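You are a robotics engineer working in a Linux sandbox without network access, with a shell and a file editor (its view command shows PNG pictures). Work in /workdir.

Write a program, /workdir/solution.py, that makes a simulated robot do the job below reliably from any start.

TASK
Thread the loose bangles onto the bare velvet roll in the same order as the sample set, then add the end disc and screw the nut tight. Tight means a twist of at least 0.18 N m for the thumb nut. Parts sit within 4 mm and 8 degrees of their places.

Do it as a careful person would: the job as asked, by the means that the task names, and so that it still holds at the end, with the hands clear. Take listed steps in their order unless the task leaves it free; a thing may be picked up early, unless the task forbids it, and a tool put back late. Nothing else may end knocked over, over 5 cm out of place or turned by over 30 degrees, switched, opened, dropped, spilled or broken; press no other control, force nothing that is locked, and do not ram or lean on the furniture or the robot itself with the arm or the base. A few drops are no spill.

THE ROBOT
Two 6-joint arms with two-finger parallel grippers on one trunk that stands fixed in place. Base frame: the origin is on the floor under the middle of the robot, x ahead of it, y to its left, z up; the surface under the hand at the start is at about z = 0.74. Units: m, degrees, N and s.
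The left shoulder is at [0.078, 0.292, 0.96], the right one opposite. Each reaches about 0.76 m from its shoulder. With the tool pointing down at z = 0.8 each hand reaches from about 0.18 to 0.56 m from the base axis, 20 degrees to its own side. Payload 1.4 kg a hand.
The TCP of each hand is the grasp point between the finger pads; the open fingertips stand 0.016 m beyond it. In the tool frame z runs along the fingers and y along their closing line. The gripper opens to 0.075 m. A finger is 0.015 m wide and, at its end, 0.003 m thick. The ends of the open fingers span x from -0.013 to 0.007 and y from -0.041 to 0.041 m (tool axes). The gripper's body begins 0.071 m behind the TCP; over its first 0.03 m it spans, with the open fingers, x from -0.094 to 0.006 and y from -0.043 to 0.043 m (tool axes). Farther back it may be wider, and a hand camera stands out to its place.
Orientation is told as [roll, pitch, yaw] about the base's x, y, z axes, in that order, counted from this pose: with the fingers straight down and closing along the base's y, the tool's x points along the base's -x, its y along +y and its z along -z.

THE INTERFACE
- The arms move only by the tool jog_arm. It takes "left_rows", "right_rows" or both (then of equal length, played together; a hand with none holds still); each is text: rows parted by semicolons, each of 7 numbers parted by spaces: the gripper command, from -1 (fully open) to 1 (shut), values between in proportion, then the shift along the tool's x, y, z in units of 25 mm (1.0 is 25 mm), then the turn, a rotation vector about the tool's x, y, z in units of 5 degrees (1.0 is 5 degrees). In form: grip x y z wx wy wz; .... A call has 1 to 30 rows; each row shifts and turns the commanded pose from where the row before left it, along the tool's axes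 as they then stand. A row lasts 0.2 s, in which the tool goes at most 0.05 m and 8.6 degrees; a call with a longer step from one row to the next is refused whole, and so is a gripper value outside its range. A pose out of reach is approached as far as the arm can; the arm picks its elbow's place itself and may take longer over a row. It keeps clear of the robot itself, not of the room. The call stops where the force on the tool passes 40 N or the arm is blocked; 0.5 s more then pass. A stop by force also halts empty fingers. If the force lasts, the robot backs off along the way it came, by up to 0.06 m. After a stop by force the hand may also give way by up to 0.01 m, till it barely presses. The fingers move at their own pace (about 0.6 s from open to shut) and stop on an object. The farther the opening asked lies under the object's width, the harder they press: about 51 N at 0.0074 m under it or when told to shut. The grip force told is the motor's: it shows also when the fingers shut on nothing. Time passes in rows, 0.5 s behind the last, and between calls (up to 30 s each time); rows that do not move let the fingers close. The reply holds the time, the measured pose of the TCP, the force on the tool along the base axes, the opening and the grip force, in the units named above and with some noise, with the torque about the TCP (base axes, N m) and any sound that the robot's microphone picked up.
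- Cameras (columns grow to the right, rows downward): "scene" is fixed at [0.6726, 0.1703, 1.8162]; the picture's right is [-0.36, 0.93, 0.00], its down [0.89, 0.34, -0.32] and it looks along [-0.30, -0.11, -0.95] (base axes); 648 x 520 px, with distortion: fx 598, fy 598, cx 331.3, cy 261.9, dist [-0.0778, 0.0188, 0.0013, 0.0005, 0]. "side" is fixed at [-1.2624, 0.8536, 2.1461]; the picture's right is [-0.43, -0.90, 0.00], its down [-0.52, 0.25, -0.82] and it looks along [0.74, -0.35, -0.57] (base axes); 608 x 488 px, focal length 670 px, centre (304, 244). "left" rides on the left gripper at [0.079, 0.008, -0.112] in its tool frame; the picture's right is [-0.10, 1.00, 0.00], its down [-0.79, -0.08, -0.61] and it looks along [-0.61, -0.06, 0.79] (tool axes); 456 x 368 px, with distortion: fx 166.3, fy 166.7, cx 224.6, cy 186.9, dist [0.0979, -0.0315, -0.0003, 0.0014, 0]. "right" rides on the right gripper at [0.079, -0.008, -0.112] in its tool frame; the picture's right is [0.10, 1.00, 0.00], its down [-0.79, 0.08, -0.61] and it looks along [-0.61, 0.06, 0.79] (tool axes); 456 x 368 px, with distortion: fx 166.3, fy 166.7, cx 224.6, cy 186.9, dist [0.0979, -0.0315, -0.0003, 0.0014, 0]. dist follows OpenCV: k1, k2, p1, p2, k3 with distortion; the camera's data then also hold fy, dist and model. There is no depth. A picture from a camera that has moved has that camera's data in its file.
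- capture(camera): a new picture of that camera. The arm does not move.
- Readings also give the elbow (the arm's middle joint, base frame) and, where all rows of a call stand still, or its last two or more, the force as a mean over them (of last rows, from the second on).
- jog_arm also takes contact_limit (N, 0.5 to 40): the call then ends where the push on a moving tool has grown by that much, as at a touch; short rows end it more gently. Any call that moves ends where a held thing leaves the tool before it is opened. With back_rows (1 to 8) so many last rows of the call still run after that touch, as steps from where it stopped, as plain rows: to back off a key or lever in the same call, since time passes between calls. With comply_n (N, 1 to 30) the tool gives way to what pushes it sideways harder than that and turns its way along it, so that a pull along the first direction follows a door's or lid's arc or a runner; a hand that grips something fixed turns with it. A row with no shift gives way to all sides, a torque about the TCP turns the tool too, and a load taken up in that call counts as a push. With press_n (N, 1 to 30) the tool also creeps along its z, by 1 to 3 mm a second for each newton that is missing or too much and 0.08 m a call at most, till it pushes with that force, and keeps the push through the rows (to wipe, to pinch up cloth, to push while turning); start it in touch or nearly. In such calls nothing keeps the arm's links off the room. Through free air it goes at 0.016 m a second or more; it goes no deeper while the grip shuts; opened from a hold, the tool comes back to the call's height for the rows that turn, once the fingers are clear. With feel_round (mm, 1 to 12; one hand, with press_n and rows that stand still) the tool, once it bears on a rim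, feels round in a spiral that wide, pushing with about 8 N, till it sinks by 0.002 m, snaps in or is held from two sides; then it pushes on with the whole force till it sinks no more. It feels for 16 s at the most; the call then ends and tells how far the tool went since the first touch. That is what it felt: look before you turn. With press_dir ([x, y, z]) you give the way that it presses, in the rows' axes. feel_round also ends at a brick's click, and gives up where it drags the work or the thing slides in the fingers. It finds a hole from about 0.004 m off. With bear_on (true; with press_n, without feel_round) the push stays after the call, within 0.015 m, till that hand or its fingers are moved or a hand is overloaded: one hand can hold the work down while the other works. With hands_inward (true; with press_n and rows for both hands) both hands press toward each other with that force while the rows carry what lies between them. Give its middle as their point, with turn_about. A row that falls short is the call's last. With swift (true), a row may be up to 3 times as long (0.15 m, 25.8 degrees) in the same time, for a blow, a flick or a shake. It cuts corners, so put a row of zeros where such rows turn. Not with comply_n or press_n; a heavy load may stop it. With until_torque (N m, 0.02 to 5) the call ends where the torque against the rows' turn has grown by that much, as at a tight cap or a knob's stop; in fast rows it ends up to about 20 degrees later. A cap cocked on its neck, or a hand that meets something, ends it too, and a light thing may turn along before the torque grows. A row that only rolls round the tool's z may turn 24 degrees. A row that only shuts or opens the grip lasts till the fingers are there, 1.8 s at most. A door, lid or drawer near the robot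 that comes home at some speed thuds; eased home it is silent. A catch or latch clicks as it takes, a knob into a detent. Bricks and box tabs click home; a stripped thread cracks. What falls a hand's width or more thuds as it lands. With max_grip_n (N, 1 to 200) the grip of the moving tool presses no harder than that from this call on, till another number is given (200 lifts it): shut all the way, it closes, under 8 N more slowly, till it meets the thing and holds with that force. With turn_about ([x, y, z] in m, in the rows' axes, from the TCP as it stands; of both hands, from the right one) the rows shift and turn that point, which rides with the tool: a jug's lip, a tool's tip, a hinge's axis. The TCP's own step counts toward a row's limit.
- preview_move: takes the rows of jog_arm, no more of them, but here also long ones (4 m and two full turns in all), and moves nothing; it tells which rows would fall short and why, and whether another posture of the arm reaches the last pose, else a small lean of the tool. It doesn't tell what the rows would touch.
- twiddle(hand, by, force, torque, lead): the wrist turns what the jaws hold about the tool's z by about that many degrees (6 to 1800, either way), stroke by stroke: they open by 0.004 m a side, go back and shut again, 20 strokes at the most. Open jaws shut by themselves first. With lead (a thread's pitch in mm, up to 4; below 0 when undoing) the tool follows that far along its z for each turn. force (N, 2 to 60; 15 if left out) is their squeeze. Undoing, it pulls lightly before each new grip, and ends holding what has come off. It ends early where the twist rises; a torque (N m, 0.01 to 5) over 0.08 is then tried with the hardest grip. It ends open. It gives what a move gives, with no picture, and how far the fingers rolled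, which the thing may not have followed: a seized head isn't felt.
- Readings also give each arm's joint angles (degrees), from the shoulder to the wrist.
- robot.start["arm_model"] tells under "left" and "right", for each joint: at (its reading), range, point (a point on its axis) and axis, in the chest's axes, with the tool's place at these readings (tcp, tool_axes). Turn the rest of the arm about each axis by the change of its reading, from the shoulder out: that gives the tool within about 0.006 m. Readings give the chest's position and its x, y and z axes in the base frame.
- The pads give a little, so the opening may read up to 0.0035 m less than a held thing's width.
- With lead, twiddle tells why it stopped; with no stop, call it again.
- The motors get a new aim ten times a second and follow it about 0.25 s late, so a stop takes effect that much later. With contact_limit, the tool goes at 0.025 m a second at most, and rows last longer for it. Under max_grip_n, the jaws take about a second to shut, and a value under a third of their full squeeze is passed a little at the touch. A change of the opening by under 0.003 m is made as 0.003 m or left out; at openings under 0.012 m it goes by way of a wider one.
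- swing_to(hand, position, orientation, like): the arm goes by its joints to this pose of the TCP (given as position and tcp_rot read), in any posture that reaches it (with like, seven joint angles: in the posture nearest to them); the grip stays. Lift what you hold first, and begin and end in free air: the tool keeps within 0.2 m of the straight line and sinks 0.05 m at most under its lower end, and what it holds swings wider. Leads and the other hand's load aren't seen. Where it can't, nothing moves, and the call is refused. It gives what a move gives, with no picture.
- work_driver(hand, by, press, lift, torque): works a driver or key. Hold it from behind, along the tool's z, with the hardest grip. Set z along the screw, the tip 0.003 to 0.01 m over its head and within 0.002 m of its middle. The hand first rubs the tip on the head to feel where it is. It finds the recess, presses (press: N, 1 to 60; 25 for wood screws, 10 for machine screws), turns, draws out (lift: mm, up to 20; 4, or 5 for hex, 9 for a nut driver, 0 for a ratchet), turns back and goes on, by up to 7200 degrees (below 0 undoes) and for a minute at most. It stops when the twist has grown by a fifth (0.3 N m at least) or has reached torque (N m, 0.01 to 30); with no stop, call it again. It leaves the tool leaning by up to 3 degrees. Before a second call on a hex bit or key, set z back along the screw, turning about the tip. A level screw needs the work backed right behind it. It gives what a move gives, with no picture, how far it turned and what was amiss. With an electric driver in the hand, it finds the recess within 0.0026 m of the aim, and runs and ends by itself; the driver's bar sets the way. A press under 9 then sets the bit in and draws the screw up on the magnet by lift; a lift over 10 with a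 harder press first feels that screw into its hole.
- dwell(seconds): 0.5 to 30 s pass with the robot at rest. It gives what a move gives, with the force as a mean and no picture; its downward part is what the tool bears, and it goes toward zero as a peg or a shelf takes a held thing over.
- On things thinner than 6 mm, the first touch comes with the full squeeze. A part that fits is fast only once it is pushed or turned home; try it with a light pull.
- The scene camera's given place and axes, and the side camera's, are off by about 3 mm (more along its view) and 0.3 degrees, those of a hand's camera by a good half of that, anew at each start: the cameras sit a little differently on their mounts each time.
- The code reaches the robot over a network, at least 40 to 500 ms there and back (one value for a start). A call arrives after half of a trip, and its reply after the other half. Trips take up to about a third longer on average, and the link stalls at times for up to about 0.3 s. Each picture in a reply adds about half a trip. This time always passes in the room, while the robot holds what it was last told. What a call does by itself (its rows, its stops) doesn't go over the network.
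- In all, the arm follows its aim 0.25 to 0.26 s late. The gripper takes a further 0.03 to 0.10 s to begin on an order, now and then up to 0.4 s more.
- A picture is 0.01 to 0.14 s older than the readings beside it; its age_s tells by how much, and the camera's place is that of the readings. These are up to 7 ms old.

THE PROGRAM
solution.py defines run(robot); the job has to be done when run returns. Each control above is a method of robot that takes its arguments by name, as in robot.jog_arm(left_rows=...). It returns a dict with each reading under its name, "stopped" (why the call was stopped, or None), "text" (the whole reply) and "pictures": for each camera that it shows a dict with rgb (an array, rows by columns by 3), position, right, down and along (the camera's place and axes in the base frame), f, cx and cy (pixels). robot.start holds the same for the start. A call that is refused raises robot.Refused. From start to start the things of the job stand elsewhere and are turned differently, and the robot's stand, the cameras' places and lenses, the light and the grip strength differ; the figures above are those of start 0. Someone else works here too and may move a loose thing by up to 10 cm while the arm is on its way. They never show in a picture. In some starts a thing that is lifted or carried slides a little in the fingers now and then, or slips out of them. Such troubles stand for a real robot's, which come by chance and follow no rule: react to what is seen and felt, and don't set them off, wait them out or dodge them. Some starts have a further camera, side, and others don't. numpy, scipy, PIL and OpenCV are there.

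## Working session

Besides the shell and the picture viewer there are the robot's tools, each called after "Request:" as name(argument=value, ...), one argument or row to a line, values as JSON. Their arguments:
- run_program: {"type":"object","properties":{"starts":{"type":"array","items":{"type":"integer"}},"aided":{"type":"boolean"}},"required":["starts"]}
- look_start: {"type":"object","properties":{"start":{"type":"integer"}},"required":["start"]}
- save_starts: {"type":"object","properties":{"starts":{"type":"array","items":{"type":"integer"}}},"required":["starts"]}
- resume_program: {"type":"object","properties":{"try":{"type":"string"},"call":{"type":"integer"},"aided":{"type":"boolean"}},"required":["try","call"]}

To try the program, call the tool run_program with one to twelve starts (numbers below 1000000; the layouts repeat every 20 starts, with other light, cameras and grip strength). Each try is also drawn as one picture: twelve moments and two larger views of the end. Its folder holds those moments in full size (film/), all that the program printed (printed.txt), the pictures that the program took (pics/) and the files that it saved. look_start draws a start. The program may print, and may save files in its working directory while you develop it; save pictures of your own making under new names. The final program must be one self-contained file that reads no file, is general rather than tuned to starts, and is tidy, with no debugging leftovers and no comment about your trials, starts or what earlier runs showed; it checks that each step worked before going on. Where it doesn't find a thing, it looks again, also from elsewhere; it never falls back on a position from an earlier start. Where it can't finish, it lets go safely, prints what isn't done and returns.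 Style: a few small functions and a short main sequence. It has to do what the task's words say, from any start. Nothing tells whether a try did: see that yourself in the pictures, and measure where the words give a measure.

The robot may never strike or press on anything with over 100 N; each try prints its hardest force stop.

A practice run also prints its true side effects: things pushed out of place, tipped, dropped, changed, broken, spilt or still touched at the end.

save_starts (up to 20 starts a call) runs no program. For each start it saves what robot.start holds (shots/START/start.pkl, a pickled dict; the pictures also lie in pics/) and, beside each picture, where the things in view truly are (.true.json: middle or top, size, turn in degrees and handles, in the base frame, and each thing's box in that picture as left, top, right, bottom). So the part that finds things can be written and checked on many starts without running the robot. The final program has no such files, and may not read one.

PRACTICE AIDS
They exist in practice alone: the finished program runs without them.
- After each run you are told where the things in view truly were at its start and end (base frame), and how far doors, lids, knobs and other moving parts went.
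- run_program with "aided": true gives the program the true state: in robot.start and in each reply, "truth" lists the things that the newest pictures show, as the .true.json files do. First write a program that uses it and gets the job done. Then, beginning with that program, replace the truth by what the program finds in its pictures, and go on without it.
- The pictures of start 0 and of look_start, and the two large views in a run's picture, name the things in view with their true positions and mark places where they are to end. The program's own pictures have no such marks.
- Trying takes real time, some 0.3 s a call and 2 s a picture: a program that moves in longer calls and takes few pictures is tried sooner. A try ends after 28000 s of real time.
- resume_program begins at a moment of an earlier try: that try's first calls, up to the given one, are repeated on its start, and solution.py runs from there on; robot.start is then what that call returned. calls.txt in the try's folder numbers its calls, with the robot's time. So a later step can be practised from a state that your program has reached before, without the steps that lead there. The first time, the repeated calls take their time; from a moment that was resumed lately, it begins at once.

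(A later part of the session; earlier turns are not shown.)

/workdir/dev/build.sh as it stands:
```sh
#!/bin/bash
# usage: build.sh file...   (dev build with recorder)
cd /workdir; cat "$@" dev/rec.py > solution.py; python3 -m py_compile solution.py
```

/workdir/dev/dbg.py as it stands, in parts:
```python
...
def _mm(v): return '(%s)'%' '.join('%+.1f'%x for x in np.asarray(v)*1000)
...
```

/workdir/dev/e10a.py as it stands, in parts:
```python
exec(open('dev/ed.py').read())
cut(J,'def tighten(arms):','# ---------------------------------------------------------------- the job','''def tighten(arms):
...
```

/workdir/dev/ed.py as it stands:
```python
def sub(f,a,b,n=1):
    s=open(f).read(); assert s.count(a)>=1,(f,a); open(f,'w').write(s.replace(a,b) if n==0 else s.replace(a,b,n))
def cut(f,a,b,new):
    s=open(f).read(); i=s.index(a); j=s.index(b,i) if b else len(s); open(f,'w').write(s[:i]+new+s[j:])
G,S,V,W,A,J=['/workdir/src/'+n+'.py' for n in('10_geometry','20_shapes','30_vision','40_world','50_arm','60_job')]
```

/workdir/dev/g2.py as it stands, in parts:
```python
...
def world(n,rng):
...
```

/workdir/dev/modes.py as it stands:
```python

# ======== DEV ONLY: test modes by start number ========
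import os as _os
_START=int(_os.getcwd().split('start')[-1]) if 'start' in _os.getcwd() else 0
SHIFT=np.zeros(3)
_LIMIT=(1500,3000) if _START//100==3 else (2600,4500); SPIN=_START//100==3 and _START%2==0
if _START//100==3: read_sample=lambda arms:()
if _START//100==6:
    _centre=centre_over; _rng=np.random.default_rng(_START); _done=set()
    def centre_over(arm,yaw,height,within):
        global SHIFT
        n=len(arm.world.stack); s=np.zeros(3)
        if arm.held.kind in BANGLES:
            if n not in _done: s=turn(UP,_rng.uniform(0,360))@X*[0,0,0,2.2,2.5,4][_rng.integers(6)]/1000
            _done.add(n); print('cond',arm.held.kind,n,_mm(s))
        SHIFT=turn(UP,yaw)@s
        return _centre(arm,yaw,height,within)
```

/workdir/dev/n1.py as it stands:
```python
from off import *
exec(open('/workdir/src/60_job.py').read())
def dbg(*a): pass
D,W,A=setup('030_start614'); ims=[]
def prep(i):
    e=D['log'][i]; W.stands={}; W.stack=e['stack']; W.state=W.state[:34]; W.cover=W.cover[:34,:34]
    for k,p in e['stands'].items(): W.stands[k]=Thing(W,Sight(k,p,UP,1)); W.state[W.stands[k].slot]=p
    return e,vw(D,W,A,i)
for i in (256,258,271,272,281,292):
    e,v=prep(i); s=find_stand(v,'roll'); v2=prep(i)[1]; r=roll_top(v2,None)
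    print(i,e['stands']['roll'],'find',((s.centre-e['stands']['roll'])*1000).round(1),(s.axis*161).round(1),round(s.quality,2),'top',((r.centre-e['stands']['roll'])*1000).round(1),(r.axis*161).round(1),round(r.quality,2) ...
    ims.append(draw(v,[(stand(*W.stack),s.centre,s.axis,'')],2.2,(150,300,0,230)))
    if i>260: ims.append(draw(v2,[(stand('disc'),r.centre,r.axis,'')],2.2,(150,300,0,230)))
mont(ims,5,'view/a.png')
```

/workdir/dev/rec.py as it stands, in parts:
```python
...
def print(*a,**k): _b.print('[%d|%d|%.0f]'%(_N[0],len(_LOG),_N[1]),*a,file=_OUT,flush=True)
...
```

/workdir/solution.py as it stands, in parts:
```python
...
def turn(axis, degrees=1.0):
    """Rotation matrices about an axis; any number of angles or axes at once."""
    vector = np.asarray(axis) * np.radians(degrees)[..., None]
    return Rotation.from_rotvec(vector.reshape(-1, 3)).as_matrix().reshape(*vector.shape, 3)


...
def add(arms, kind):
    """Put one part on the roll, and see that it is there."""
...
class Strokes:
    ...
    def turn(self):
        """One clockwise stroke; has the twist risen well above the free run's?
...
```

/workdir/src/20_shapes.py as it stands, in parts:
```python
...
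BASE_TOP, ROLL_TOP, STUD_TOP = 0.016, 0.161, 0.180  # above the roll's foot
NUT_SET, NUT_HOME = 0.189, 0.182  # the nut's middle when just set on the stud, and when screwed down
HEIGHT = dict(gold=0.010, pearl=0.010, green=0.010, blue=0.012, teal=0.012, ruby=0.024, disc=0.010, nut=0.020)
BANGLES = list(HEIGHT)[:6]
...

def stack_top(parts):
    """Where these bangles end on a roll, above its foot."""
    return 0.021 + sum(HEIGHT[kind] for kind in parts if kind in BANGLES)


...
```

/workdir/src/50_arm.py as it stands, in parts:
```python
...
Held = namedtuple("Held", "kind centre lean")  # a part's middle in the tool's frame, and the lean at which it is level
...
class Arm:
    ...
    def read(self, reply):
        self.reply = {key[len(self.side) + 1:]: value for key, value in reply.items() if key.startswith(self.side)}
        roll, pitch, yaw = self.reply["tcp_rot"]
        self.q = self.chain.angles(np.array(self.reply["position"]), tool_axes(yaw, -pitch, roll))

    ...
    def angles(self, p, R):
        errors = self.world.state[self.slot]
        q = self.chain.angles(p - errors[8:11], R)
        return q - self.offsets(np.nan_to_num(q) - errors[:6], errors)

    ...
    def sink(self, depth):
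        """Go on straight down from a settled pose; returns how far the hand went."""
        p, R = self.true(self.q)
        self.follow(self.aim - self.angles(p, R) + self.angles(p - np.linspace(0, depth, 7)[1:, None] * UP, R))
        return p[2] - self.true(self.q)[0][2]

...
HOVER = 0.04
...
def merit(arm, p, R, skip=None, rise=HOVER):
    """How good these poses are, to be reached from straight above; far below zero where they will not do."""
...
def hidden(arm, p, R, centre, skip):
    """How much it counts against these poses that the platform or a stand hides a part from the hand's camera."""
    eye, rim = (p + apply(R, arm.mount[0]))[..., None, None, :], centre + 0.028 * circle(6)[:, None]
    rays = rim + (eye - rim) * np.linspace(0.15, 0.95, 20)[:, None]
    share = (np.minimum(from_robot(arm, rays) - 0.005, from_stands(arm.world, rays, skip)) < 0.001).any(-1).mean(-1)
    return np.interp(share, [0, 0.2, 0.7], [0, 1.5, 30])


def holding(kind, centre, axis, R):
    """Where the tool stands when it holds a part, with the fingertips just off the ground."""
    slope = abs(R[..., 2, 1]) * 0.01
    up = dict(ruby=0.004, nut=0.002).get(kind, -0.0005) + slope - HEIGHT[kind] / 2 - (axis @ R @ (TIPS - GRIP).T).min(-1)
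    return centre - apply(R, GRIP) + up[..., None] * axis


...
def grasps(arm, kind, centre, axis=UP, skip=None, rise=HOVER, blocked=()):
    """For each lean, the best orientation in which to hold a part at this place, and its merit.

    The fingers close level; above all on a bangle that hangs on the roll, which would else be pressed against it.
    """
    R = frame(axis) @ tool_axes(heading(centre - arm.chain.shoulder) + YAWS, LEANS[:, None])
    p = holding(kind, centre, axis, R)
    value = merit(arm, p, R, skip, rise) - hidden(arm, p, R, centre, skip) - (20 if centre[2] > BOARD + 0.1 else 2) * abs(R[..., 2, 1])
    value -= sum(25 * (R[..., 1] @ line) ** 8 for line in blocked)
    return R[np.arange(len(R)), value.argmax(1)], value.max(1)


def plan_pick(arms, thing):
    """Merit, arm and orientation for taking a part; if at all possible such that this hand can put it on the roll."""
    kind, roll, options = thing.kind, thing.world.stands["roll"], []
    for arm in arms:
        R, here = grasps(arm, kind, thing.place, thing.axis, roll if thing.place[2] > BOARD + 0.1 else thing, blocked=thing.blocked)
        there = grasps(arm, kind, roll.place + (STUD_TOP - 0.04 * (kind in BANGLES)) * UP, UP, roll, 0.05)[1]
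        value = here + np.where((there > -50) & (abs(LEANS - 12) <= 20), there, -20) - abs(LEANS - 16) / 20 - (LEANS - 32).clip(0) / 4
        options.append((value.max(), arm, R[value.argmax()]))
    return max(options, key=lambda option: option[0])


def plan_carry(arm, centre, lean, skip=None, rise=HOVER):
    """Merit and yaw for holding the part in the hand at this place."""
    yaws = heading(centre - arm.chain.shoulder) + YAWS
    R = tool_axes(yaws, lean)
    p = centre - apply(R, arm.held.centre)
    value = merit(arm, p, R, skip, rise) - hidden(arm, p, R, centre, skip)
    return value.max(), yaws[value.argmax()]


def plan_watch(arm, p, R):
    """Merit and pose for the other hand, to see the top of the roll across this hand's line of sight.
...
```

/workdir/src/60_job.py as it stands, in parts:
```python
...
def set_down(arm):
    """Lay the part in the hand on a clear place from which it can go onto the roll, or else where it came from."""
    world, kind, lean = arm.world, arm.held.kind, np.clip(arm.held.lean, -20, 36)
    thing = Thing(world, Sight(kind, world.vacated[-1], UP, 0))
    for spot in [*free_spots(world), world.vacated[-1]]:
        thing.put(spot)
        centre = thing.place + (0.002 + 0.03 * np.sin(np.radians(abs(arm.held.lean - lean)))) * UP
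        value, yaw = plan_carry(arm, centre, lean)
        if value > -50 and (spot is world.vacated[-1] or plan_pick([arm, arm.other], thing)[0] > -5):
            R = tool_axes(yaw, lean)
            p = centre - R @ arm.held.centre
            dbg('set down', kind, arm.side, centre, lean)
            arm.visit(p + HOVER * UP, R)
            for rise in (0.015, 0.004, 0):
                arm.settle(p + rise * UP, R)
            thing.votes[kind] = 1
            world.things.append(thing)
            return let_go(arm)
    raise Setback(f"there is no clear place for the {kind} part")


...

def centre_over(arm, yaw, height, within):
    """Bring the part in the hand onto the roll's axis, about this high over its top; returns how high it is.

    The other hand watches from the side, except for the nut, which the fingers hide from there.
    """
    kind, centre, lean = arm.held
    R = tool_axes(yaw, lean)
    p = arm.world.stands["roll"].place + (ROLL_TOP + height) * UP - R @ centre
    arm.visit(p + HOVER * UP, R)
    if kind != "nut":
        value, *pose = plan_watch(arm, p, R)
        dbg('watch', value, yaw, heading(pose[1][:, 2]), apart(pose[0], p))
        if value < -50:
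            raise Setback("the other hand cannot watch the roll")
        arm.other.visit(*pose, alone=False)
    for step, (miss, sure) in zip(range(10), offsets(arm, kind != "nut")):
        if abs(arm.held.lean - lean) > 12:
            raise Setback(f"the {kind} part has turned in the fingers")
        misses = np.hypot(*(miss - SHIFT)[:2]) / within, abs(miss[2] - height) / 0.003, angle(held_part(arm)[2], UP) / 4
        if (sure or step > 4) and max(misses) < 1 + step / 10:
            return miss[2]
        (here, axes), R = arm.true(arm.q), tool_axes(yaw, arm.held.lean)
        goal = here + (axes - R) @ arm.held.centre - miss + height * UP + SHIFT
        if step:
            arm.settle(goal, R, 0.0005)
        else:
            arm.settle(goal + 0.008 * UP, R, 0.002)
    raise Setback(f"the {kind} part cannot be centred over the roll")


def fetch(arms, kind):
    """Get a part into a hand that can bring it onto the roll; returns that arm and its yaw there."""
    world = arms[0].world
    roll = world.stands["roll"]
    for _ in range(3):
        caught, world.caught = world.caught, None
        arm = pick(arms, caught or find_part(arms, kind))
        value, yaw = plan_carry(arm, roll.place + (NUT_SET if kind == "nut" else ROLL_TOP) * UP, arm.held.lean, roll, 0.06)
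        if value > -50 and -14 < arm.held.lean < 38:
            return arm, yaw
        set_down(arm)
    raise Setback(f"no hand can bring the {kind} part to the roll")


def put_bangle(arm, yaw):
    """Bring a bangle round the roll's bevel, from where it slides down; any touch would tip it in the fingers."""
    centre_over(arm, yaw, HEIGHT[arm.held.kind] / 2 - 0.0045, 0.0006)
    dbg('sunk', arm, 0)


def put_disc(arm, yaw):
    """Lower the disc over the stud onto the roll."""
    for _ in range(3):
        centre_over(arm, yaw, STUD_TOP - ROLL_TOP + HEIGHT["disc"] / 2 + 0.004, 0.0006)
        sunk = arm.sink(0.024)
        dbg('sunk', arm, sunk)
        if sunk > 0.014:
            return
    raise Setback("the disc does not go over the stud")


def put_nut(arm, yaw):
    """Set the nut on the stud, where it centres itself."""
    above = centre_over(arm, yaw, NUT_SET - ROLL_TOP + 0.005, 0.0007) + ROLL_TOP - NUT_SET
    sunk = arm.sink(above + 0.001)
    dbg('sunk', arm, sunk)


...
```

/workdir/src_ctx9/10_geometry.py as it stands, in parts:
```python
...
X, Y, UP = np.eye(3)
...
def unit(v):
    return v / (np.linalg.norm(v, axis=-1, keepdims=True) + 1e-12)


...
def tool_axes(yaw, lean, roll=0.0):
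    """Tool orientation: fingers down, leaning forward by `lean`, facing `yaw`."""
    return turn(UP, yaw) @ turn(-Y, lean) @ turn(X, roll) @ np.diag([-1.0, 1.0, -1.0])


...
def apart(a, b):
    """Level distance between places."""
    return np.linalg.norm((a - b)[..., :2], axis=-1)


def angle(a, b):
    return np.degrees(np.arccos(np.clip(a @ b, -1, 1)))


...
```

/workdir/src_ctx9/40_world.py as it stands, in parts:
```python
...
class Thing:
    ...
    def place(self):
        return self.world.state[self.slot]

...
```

```bash
cd /workdir && python3 dev/n1.py >/dev/null; ls view; grep -n "^\[[0-9]*|2[6-9][0-9]|" runs/030_start614/out.txt | cut -c1-190 | head -40
```

```text
a.png
241:[965|260|2162]   low (-3.5 +1.2 +39.2) TRUE(-3.5 +0.7 +41.0) 1/0 own-1.2 q0.45/0.72/0.69 q0.70 in(+0.6 -0.8 +12.9) L26.0/0 g57.2 m2(-1.4 +0.3 -0.1)
242:[969|262|2169]   low (+0.1 -0.8 +28.4) TRUE(+0.7 -0.7 +29.0) 1/0 own+2.0 q0.39/0.67/0.69 q0.69 in(+0.8 -0.8 +12.7) L25.8/0 g57.2 m2(+0.1 -0.4 -0.0)
243:[975|264|2180]   low (+0.5 +0.2 +25.1) TRUE(+0.7 -0.7 +27.0) 1/0 own+2.0 q0.38/0.65/0.63 q0.67 in(+0.8 -0.8 +12.8) L25.4/0 g57.2 m4(-0.0 -0.3 -2.6)
244:[977|265|2183] sunk disc 20.8 TRUE(+0.7 -0.7 +167.0) 0/0 g57.0
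245:[980|266|2188] cap disc q0.66/0.76 (+1.2 -0.5 +163.8) tilt 1 ([0.423, -0.058, 0.918], 0)
246:[980|266|2188] ===== nut
247:[986|267|2211] inspect right nut [ 0.398 -0.169  0.758] tilt 0 nut q0.83 d (-0.4 -0.5 +0.4) tilt 0 T(-11.4 -2.7 -3.2) tilt 0 
248:[989|268|2218] track right nut [ 0.398 -0.169  0.758] tilt 0 nut q0.83 d (-0.5 -0.8 +0.9) tilt 0 T(-11.4 -2.7 -3.2) tilt 0 m1(+2.7 -1.1 -0.8)
249:[991|269|2221] track right nut [ 0.397 -0.169  0.758] tilt 0 nut q0.78 d (-0.2 -0.6 +0.6) tilt 0 T(-11.6 -2.8 -3.0) tilt 0 m1(+2.0 -0.4 -0.1)
250:[993|270|2224] track right nut [ 0.397 -0.169  0.758] tilt 0 nut q0.79 d (-0.6 -1.7 +0.5) tilt 0 T(-11.7 -2.9 -2.8) tilt 0 m1(-0.5 +0.9 -0.2)
251:[993|270|2224] grip miss (-0.6 +1.0 -0.1)
252:[997|271|2229] held nut q0.67 in(-1.9 -0.1 +9.5) L24.0/-0 g27.2 T(-11.6 -2.5 -1.9) tilt 1
253:[1002|272|2242]   low (+4.8 +1.3 +75.6) TRUE(-3.6 +0.0 +78.0) 0/0 own+4.8 q0.51/0.51/0.00 q0.74 in(-2.0 +0.0 +9.7) L24.1/-0 g27.2 
254:[1005|273|2248]   low (-1.4 +2.3 +43.0) TRUE(-10.2 +1.0 +43.0) 1/0 own-1.4 q0.55/0.55/0.00 q0.75 in(-1.9 +0.0 +9.6) L24.1/-0 g27.2 m2(-1.6 +0.7 -0.9)
255:[1007|274|2251]   low (+0.1 +0.5 +33.3) TRUE(-9.2 -1.0 +32.0) 1/0 own+0.1 q0.52/0.52/0.00 q0.76 in(-1.8 +0.1 +9.4) L24.1/-0 g27.2 m1(+0.0 +0.3 -0.6)
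256:[1009|275|2254] sunk nut 3.4 TRUE(-8.3 -1.6 +190.0) 1/0 g27.2
257:[1019|277|2278] cap nut q0.61/0.62 (-11.9 -7.6 +186.0) tilt 26 ([0.412, -0.065, 0.937], 23)
258:[1025|278|2294] track right nut [ 0.4   -0.067  0.939] tilt 26 nut q0.54 d (+5.2 -3.0 -4.1) tilt 26 T(-12.0 -1.5 +2.0) tilt 23 m1(+1.3 +1.2 +1.0)
259:[1027|279|2297] track right nut [ 0.4   -0.07   0.939] tilt 26 nut q0.55 d (+7.0 +2.7 -4.2) tilt 26 T(-11.5 -4.5 +1.6) tilt 23 m1(+0.9 -0.8 -0.0)
260:[1029|280|2300] track right nut [ 0.401 -0.069  0.937] tilt 26 nut q0.53 d (+2.3 +0.5 -1.5) tilt 26 T(-11.3 -4.3 -0.1) tilt 23 m1(+0.2 -0.7 +1.0)
261:[1029|280|2300] grip miss (+0.5 -0.2 +1.5)
262:[1037|282|2317]   low (+4.5 +3.4 +75.9) TRUE(-2.5 +1.7 +77.0) 5/0 own+4.5 q0.56/0.56/0.00 q0.77 in(-1.1 +0.4 +13.4) L16.5/-0 g27.6 
263:[1040|283|2323]   low (-1.3 -0.6 +42.9) TRUE(-8.1 -3.0 +43.0) 5/0 own-1.3 q0.54/0.54/0.00 q0.78 in(-0.7 +0.3 +12.9) L16.4/-0 g27.6 m2(-1.4 -0.1 +0.6)
264:[1047|284|2339]   low (+0.9 +1.0 +37.0) TRUE(-7.8 -0.7 +33.0) 5/0 own+0.9 q0.46/0.46/0.00 q0.79 in(-1.1 +0.3 +13.5) L16.6/-0 g27.6 m6(-0.7 +0.0 +0.0)
265:[1049|285|2342]   low (+0.2 +0.2 +35.1) TRUE(-8.3 -1.6 +30.0) 5/0 own+0.2 q0.49/0.49/0.00 q0.80 in(-1.0 +0.3 +13.3) L16.5/-0 g27.6 m1(+0.1 +0.2 +0.8)
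266:[1051|286|2345] sunk nut 2.1 TRUE(-9.7 -1.8 +190.0) 3/0 g27.6
267:[1061|288|2367] cap nut q0.66/0.62 (-8.9 -11.6 +185.1) tilt 26 ([0.413, -0.067, 0.937], 23)
268:[1067|289|2383] track right nut [ 0.403 -0.07   0.937] tilt 27 nut q0.57 d (+3.0 +1.9 -3.3) tilt 27 T(-9.7 -3.3 +0.4) tilt 23 m1(+0.8 -1.0 +0.4)
269:[1069|290|2386] track right nut [ 0.404 -0.07   0.936] tilt 27 nut q0.58 d (+1.4 +2.8 -1.6) tilt 27 T(-8.8 -3.5 -1.2) tilt 23 m1(+1.2 +1.1 +0.8)
270:[1071|291|2389] track right nut [ 0.404 -0.07   0.935] tilt 27 nut q0.66 d (-0.9 -2.1 -0.2) tilt 27 T(-9.0 -2.9 -1.9) tilt 23 m1(-0.0 +0.1 -0.2)
271:[1071|291|2389] grip miss (-0.3 +0.5 +0.2)
272:[1079|293|2405]   low (+6.0 +0.6 +73.8) TRUE(-4.2 -0.8 +76.0) 4/0 own+6.0 q0.51/0.51/0.00 q0.77 in(-1.4 +0.2 +10.2) L16.5/0 g27.0 
273:[1081|294|2408]   low (+0.2 +2.8 +45.0) TRUE(-9.7 +1.8 +44.0) 4/0 own+0.2 q0.51/0.51/0.00 q0.77 in(-1.3 +0.2 +10.0) L16.5/-0 g27.0 m1(-0.6 +1.0 +0.0)
274:[1088|295|2424]   low (+0.0 +0.1 +34.5) TRUE(-10.6 -1.2 +32.0) 4/0 own+0.0 q0.53/0.53/0.00 q0.77 in(-1.4 +0.2 +10.3) L16.5/-0 g27.0 m6(-0.5 +0.0 -0.2)
275:[1090|296|2427] sunk nut 2.5 TRUE(-11.1 -2.1 +191.0) 4/0 g27.0
276:[1100|298|2449] cap nut q0.62/0.43 (-11.4 -10.2 +186.9) tilt 25 ([0.411, -0.069, 0.936], 21)
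```

View /workdir/view/a.png

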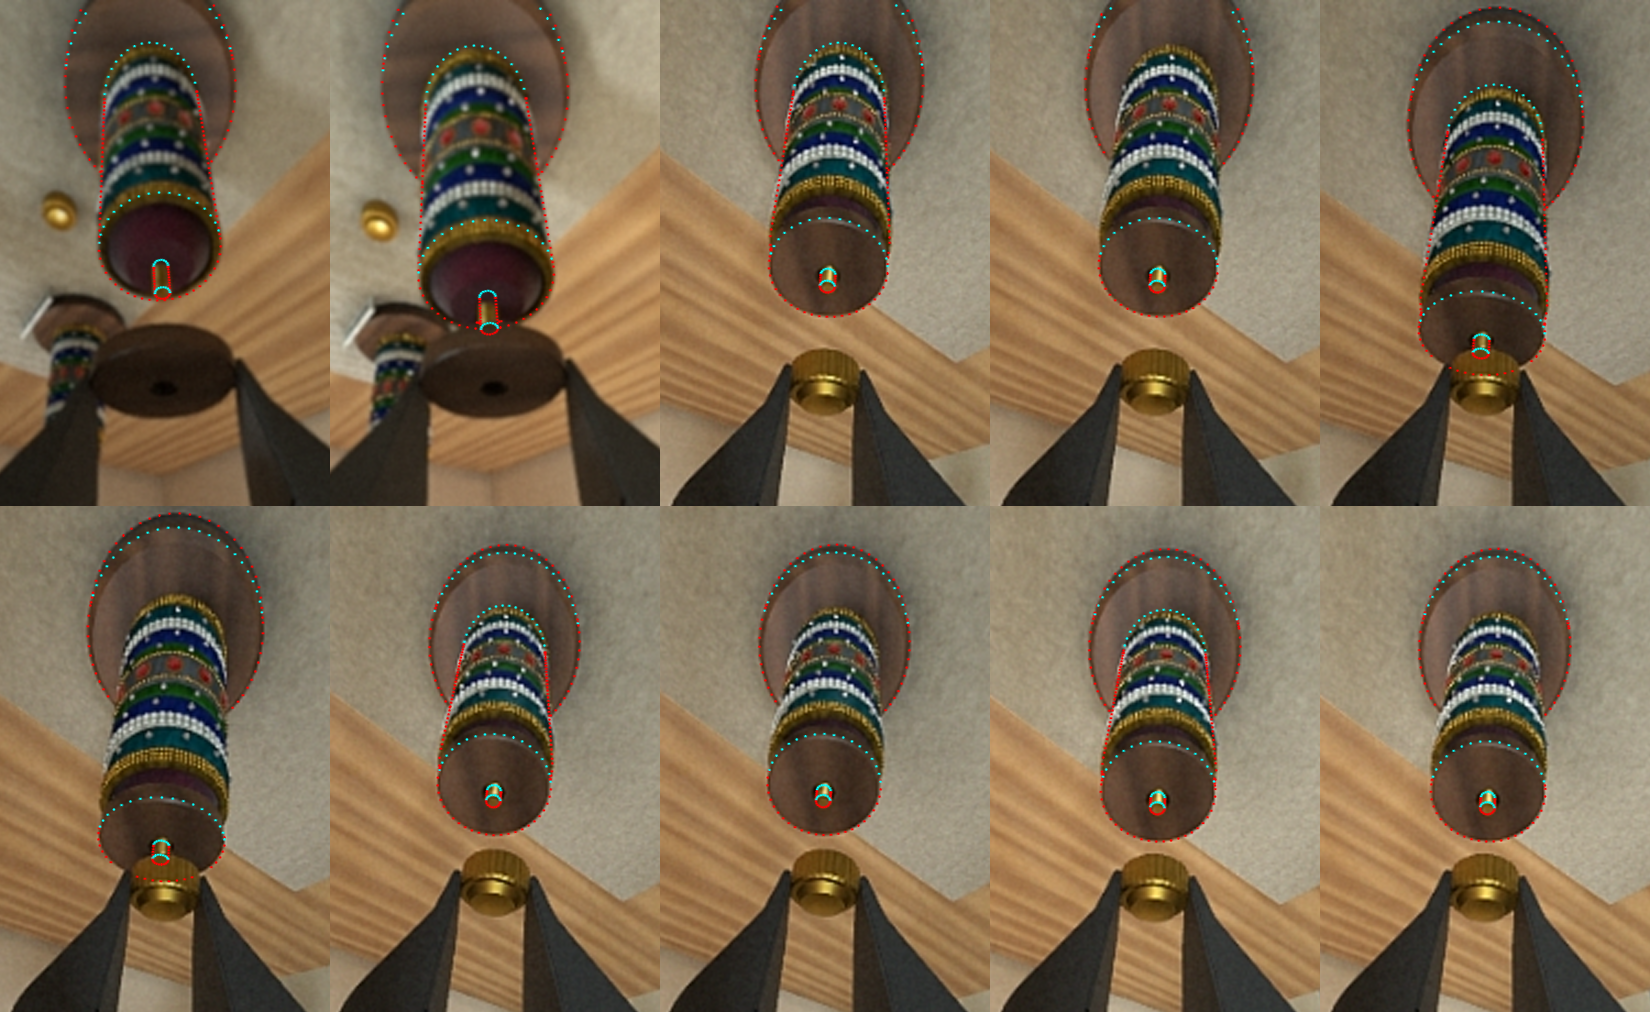

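```bash
cd /workdir && cat > dev/g5.py <<'EOF'
from g2 import *
def dbg(*a): pass
rng=np.random.default_rng(int(sys.argv[1]) if len(sys.argv)>1 else 0)
for n in range(20):
    W,arms,b=world(n,rng); s=''
    if len(W.stands)<2: print(n,'no stands'); continue
    roll=W.stands['roll']; vals=[]; seen={}; t0=time.time()
    for t in W.things:
        val,arm,R=plan_pick(arms,t); lean=np.degrees(np.arcsin(-R[:,0]@t.axis)); vals.append(val)
        if val<-5: s+=' %s(%.2f,%.2f)%.0f'%(t.kind,*t.place[:2],val); continue
        if t.kind=='nut': continue
        key=arm.side[0]+'%.0f'%lean
        if key in seen: continue
        p=holding(t.kind,t.place,t.axis,R); arm.held=Held(t.kind,R.T@(t.place-p),lean)
        v,yaw=plan_carry(arm,roll.place+ROLL_TOP*UP,lean,roll,.06); R=tool_axes(yaw,lean); p=roll.place+ROLL_TOP*UP-R@arm.held.centre
        o=arm.other; o.q=o.angles(np.array([0.23, 0.45 * o.out, 1.14]), tool_axes(30 * o.out, 45))
        t1=time.time(); w,p2,R2=plan_watch(arm,p,R); eye=p2+R2@o.mount[0]; ray=unit((roll.place-eye)*[1,1,0])
        seen[key]='%s:%.0f/%.0f d%.0f a%.0f o%.0f'%(key,v,w,apart(eye,roll.place)*100,np.degrees(np.arccos(abs(ray@R[:,1]))),angle(ray,unit(R2[:,2]*[1,1,0])))
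    print(n,roll.place[:2].round(2),s,'|',' ; '.join(seen.values()),'t %.1f/%.2f'%((t1-t0)/13,time.time()-t1))
EOF
python3 dev/g5.py 2>&1 | cut -c1-260
```

```text
0 [0.38 0.02]  | l12:5/20 d25 a0 o50 ; l16:5/20 d25 a0 o50 ; r16:5/19 d27 a0 o50 ; r32:5/20 d25 a12 o50 ; l20:5/19 d25 a0 o50 ; r12:4/19 d25 a0 o50 ; l-8:4/19 d23 a24 o50 t 0.8/1.39
1 [0.4  0.06]  teal(0.21,-0.29)-17 | l-8:4/17 d25 a36 o50 ; l16:5/20 d25 a0 o50 ; r20:-96/19 d27 a0 o50 t 0.2/6.86
2 [0.39 0.03]  | r16:5/19 d25 a0 o50 ; l16:5/20 d25 a0 o50 ; l-8:4/16 d27 a36 o50 ; r20:5/19 d27 a0 o50 t 0.3/5.89
3 [ 0.53 -0.06]  teal(0.41,0.32)-15 ruby(0.59,0.06)-16 green(0.39,0.23)-15 pearl(0.52,0.16)-15 disc(0.58,0.27)-15 | r24:-97/19 d27 a12 o50 ; r32:5/19 d27 a12 o50 t 0.3/5.28
4 [0.38 0.08]  teal(0.21,-0.22)-17 | l-8:4/19 d25 a24 o50 ; l16:5/20 d25 a0 o50 ; r16:-104/19 d27 a0 o50 ; l8:5/20 d23 a0 o50 t 0.4/4.44
5 [ 0.37 -0.04]  gold(0.21,-0.21)-23 | l16:5/19 d25 a12 o50 ; r16:5/19 d25 a0 o50 ; r-8:-97/17 d25 a36 o50 ; l24:5/19 d27 a12 o50 ; l-8:-97/19 d21 a12 o50 t 0.5/3.48
6 [ 0.38 -0.06]  | r24:5/20 d25 a0 o50 ; l16:-96/19 d27 a0 o50 ; r16:5/20 d25 a0 o50 ; r-8:4/15 d27 a36 o50 ; r8:5/20 d25 a0 o50 ; r12:5/20 d25 a0 o50 ; l24:5/19 d27 a0 o50 t 0.8/1.05
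7 [ 0.5  -0.16]  teal(0.51,0.27)-15 green(0.41,0.27)-15 disc(0.55,0.17)-15 | r16:5/18 d25 a24 o50 ; r24:5/18 d25 a24 o50 ; r28:5/18 d25 a24 o50 t 0.3/4.57
8 [0.39 0.13]  teal(0.22,-0.22)-17 | l16:5/20 d25 a0 o50 ; r28:4/19 d25 a0 o50 ; l0:4/20 d23 a0 o50 ; l-8:4/16 d27 a36 o50 ; l12:5/20 d25 a0 o50 t 0.5/3.07
9 [ 0.42 -0.02]  | l16:-96/19 d25 a0 o50 ; r16:5/19 d25 a0 o50 ; r20:5/19 d25 a0 o50 ; l20:5/19 d27 a0 o50 t 0.7/1.19
10 [ 0.52 -0.08]  teal(0.55,0.32)-15 ruby(0.64,-0.05)-25 green(0.41,0.23)-15 disc(0.60,0.20)-15 | r24:-96/19 d27 a12 o50 ; r28:5/19 d27 a12 o50 ; r32:5/19 d25 a12 o50 t 0.5/2.79
11 [ 0.38 -0.07]  green(0.22,0.28)-16 | r16:5/19 d25 a12 o50 ; l20:5/19 d27 a0 o50 ; r-8:4/16 d27 a36 o50 ; r28:5/19 d25 a12 o50 ; l24:5/19 d27 a0 o50 t 0.7/1.15
12 [0.47 0.08]  | l20:5/19 d25 a0 o50 ; l16:5/19 d23 a0 o50 ; r32:5/20 d25 a0 o50 ; l28:5/19 d25 a0 o50 t 0.4/4.54
13 [ 0.42 -0.08]  | r12:5/19 d27 a0 o50 ; r24:5/19 d27 a0 o50 ; r16:5/19 d27 a0 o50 ; r32:5/20 d25 a0 o50 ; r20:5/19 d27 a0 o50 ; l24:-104/20 d27 a0 o50 ; r-8:-96/17 d25 a24 o50 ; l32:5/20 d25 a0 o50 t 0.8/1.14
14 [ 0.42 -0.06]  | l20:-104/19 d27 a0 o50 ; r16:5/20 d25 a0 o50 ; r-8:-97/17 d25 a36 o50 ; l32:5/20 d25 a12 o50 ; l24:5/19 d27 a0 o50 t 0.7/1.02
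15 [ 0.36 -0.08]  | r16:5/20 d25 a0 o50 ; l16:-97/19 d27 a12 o50 ; r-8:4/16 d27 a36 o50 ; r32:5/20 d25 a0 o50 ; r4:5/20 d25 a0 o50 ; l24:5/19 d27 a12 o50 t 0.8/1.00
16 [ 0.49 -0.04]  ruby(0.61,0.15)-17 | r20:-96/19 d27 a12 o50 ; l28:-104/20 d27 a0 o50 ; r24:5/18 d25 a24 o50 ; l32:5/20 d25 a0 o50 t 0.7/1.11
17 [ 0.38 -0.08]  blue(0.20,0.02)-19 | r16:5/19 d25 a12 o50 ; l20:-96/19 d27 a0 o50 ; r24:5/19 d27 a0 o50 ; r-8:4/17 d25 a36 o50 ; r-4:4/17 d27 a36 o50 ; l24:5/19 d27 a0 o50 t 0.7/1.14
18 [0.43 0.08]  | l16:5/19 d25 a0 o50 ; r28:5/20 d27 a0 o50 ; l32:5/20 d25 a0 o50 t 0.4/4.80
19 [0.4 0.1]  gold(0.20,-0.15)-17 teal(0.21,-0.28)-17 | l16:5/20 d25 a0 o50 ; r24:-97/20 d27 a0 o50 ; l-8:5/16 d27 a24 o50 ; l24:5/20 d25 a0 o50 t 0.5/3.68
```

```bash
cd /workdir && cat > dev/e10b.py <<'EOF'
exec(open('dev/ed.py').read())
sub(S,'''def stack_top(parts):''','''def poised(kind):
    """The height over the roll's foot at which a part is centred: a bangle round the bevel, the others just over the stud."""
    return ROLL_TOP + HEIGHT[kind] / 2 - 0.0045 if kind in BANGLES else STUD_TOP + HEIGHT[kind] / 2 + 0.004


def stack_top(parts):''')
sub(A,"roll.place + (STUD_TOP - 0.04 * (kind in BANGLES)) * UP, UP, roll, 0.05)[1]","roll.place + poised(kind) * UP, UP, roll, HOVER + 0.015)[1]")
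sub(J,'''roll.place + (NUT_SET if kind == "nut" else ROLL_TOP) * UP, arm.held.lean, roll, 0.06)''','''roll.place + poised(kind) * UP, arm.held.lean, roll)''')
sub(A,"def plan_carry(arm, centre, lean, skip=None, rise=HOVER):","def plan_carry(arm, centre, lean, skip=None):")
sub(A,'''    value = merit(arm, p, R, skip, rise) - hidden(arm, p, R, centre, skip)
    return value.max(), yaws''','''    value = merit(arm, p, R, skip) - hidden(arm, p, R, centre, skip)
    return value.max(), yaws''')
sub(J,'''def centre_over(arm, yaw, height, within):
    """Bring the part in the hand onto the roll's axis, about this high over its top; returns how high it is.
''','''def centre_over(arm, yaw):
    """Bring the part in the hand onto the roll's axis; returns how high it is over the roll's foot.
''')
sub(J,'''    R = tool_axes(yaw, lean)
    p = arm.world.stands["roll"].place + (ROLL_TOP + height) * UP - R @ centre
''','''    R, height = tool_axes(yaw, lean), poised(kind) - ROLL_TOP
    p = arm.world.stands["roll"].place + poised(kind) * UP - R @ centre
''')
sub(J,"[:2]) / within, abs","[:2]) / 0.0006, abs")
sub(J,"            return miss[2]\n","            return ROLL_TOP + miss[2]\n")
sub(J,'''    centre_over(arm, yaw, HEIGHT[arm.held.kind] / 2 - 0.0045, 0.0006)''','''    centre_over(arm, yaw)''')
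sub(J,'''centre_over(arm, yaw, STUD_TOP - ROLL_TOP + HEIGHT["disc"] / 2 + 0.004, 0.0006)''','''centre_over(arm, yaw)''')
sub(J,'''    above = centre_over(arm, yaw, NUT_SET - ROLL_TOP + 0.005, 0.0007) + ROLL_TOP - NUT_SET
    sunk = arm.sink(above + 0.001)''','''    sunk = arm.sink(centre_over(arm, yaw) - NUT_SET + 0.001)''')
sub('dev/g5.py',"roll.place+ROLL_TOP*UP,lean,roll,.06)","roll.place+poised(t.kind)*UP,lean,roll)")
sub('dev/modes.py',"def centre_over(arm,yaw,height,within):","def centre_over(arm,yaw):")
sub('dev/modes.py',"_centre(arm,yaw,height,within)","_centre(arm,yaw)")
EOF
python3 dev/e10b.py; python3 dev/g5.py 1 2>&1 | sed -e 's/ d2[0-9] a[0-9]* o50//g' | cut -c1-260
```

```text
0 [0.38 0.02]  | r16:5/20 ; l16:5/20 ; r32:5/20 ; l20:5/19 ; l12:5/20 ; r24:5/19 t 0.8/1.81
1 [0.4  0.06]  gold(0.21,-0.19)-17 blue(0.21,0.10)-17 green(0.21,0.01)-18 teal(0.21,-0.29)-17 gold(0.21,0.24)-17 | l16:5/19 ; r20:5/19 ; l20:5/19 t 0.4/4.97
2 [0.39 0.03]  | l20:5/20 ; l-8:4/19 ; r16:5/19 ; r20:5/19 ; l16:5/20 t 0.4/4.64
3 [ 0.53 -0.06]  teal(0.41,0.32)-15 ruby(0.59,0.06)-16 green(0.39,0.23)-15 pearl(0.52,0.16)-15 disc(0.58,0.27)-15 | r28:5/18 ; r32:5/18 t 0.3/5.39
4 [0.38 0.08]  teal(0.21,-0.22)-17 | l32:5/20 ; l16:5/19 ; r20:5/19 ; l-8:4/18 t 0.4/5.30
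5 [ 0.37 -0.04]  gold(0.22,0.23)-17 | r-8:4/17 ; l16:5/19 ; r16:5/19 ; r32:5/19 ; r20:5/19 ; l20:5/19 t 0.8/1.23
6 [ 0.38 -0.06]  | l24:5/19 ; l20:5/19 ; r16:5/20 ; r-8:4/19 ; r24:5/20 ; r12:5/20 t 0.7/2.61
7 [ 0.5  -0.16]  teal(0.51,0.27)-15 green(0.41,0.27)-15 disc(0.55,0.17)-15 | r16:5/18 ; r24:5/18 ; r28:5/18 t 0.3/4.78
8 [0.39 0.13]  teal(0.22,-0.22)-16 | l16:5/19 ; r28:5/19 ; l-8:4/16 ; l12:5/19 t 0.5/3.13
9 [ 0.42 -0.02]  | l20:5/19 ; r16:5/20 ; r20:5/20 ; l24:5/19 t 0.7/1.22
10 [ 0.52 -0.08]  teal(0.55,0.32)-15 ruby(0.64,-0.05)-26 green(0.41,0.23)-15 disc(0.60,0.20)-15 | r24:5/19 ; r28:5/19 t 0.3/5.83
11 [ 0.38 -0.07]  green(0.22,0.28)-17 | r16:5/20 ; l20:5/19 ; r-8:4/16 ; r24:5/20 ; l24:5/19 ; r20:5/20 t 0.6/3.34
12 [0.47 0.08]  | l20:5/20 ; l16:5/19 ; r32:5/20 ; l24:5/20 t 0.4/5.47
13 [ 0.42 -0.08]  | r16:5/19 ; r24:5/19 ; r32:5/20 ; r20:5/19 ; l28:5/19 ; l32:5/20 t 0.8/1.24
14 [ 0.42 -0.06]  | r16:5/20 ; l24:5/19 ; r-8:4/16 ; r32:5/20 ; r12:5/20 ; l28:5/19 t 0.8/1.08
15 [ 0.36 -0.08]  | r16:5/20 ; l20:5/19 ; r-8:4/19 ; r24:5/20 ; r32:5/20 ; l24:5/19 t 0.8/1.24
16 [ 0.49 -0.04]  ruby(0.61,0.15)-17 | r24:5/19 ; l32:5/20 ; r32:5/19 t 0.3/6.73
17 [ 0.38 -0.08]  blue(0.20,0.02)-18 | r16:5/19 ; l24:5/19 ; r24:5/19 ; r-8:5/16 t 0.6/3.71
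18 [0.43 0.08]  ruby(0.56,0.07)-17 | l16:5/19 ; r28:5/19 ; l20:5/20 t 0.4/6.16
19 [0.4 0.1]  gold(0.20,-0.15)-18 teal(0.21,-0.28)-17 | l16:5/20 ; r28:5/20 ; l8:5/20 ; l-8:5/16 ; l24:5/19 t 0.6/3.84
```

```bash
cd /workdir && cat > dev/modes.py <<'EOF'

# ======== DEV ONLY: test modes by start number ========
import os as _os
_START=int(_os.getcwd().split('start')[-1]) if 'start' in _os.getcwd() else 0
SHIFT=np.zeros(3); _MODE=_START//100; _rng=np.random.default_rng(_START)
_LIMIT={3:(1500,3000),7:(800,1800)}.get(_MODE,(3300,5800)); SPIN=False
if _MODE==3: read_sample=lambda arms:()
if _MODE==7: read_sample=lambda arms:tuple(str(k) for k in _rng.permutation('gold teal pearl blue green ruby green blue pearl teal gold'.split()))
if _MODE in(6,7):
    _centre=centre_over; _done=set()
    def centre_over(arm,yaw):
        global SHIFT
        n=len(arm.world.stack); s=np.zeros(3)
        if arm.held.kind in BANGLES:
            if n not in _done: s=turn(UP,_rng.uniform(0,360))@X*_rng.choice([0,0,0,2.2,2.5,4] if _MODE==6 else [0,2.2,2.5,3,4])/1000
            _done.add(n); print('cond',arm.held.kind,n,_mm(s))
        SHIFT=turn(UP,yaw)@s
        return _centre(arm,yaw)
EOF
bash dev/build.sh src/*.py dev/dbg.py dev/modes.py && python3 -m pyflakes solution.py 2>/dev/null | head
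```

```text
(no output)
```

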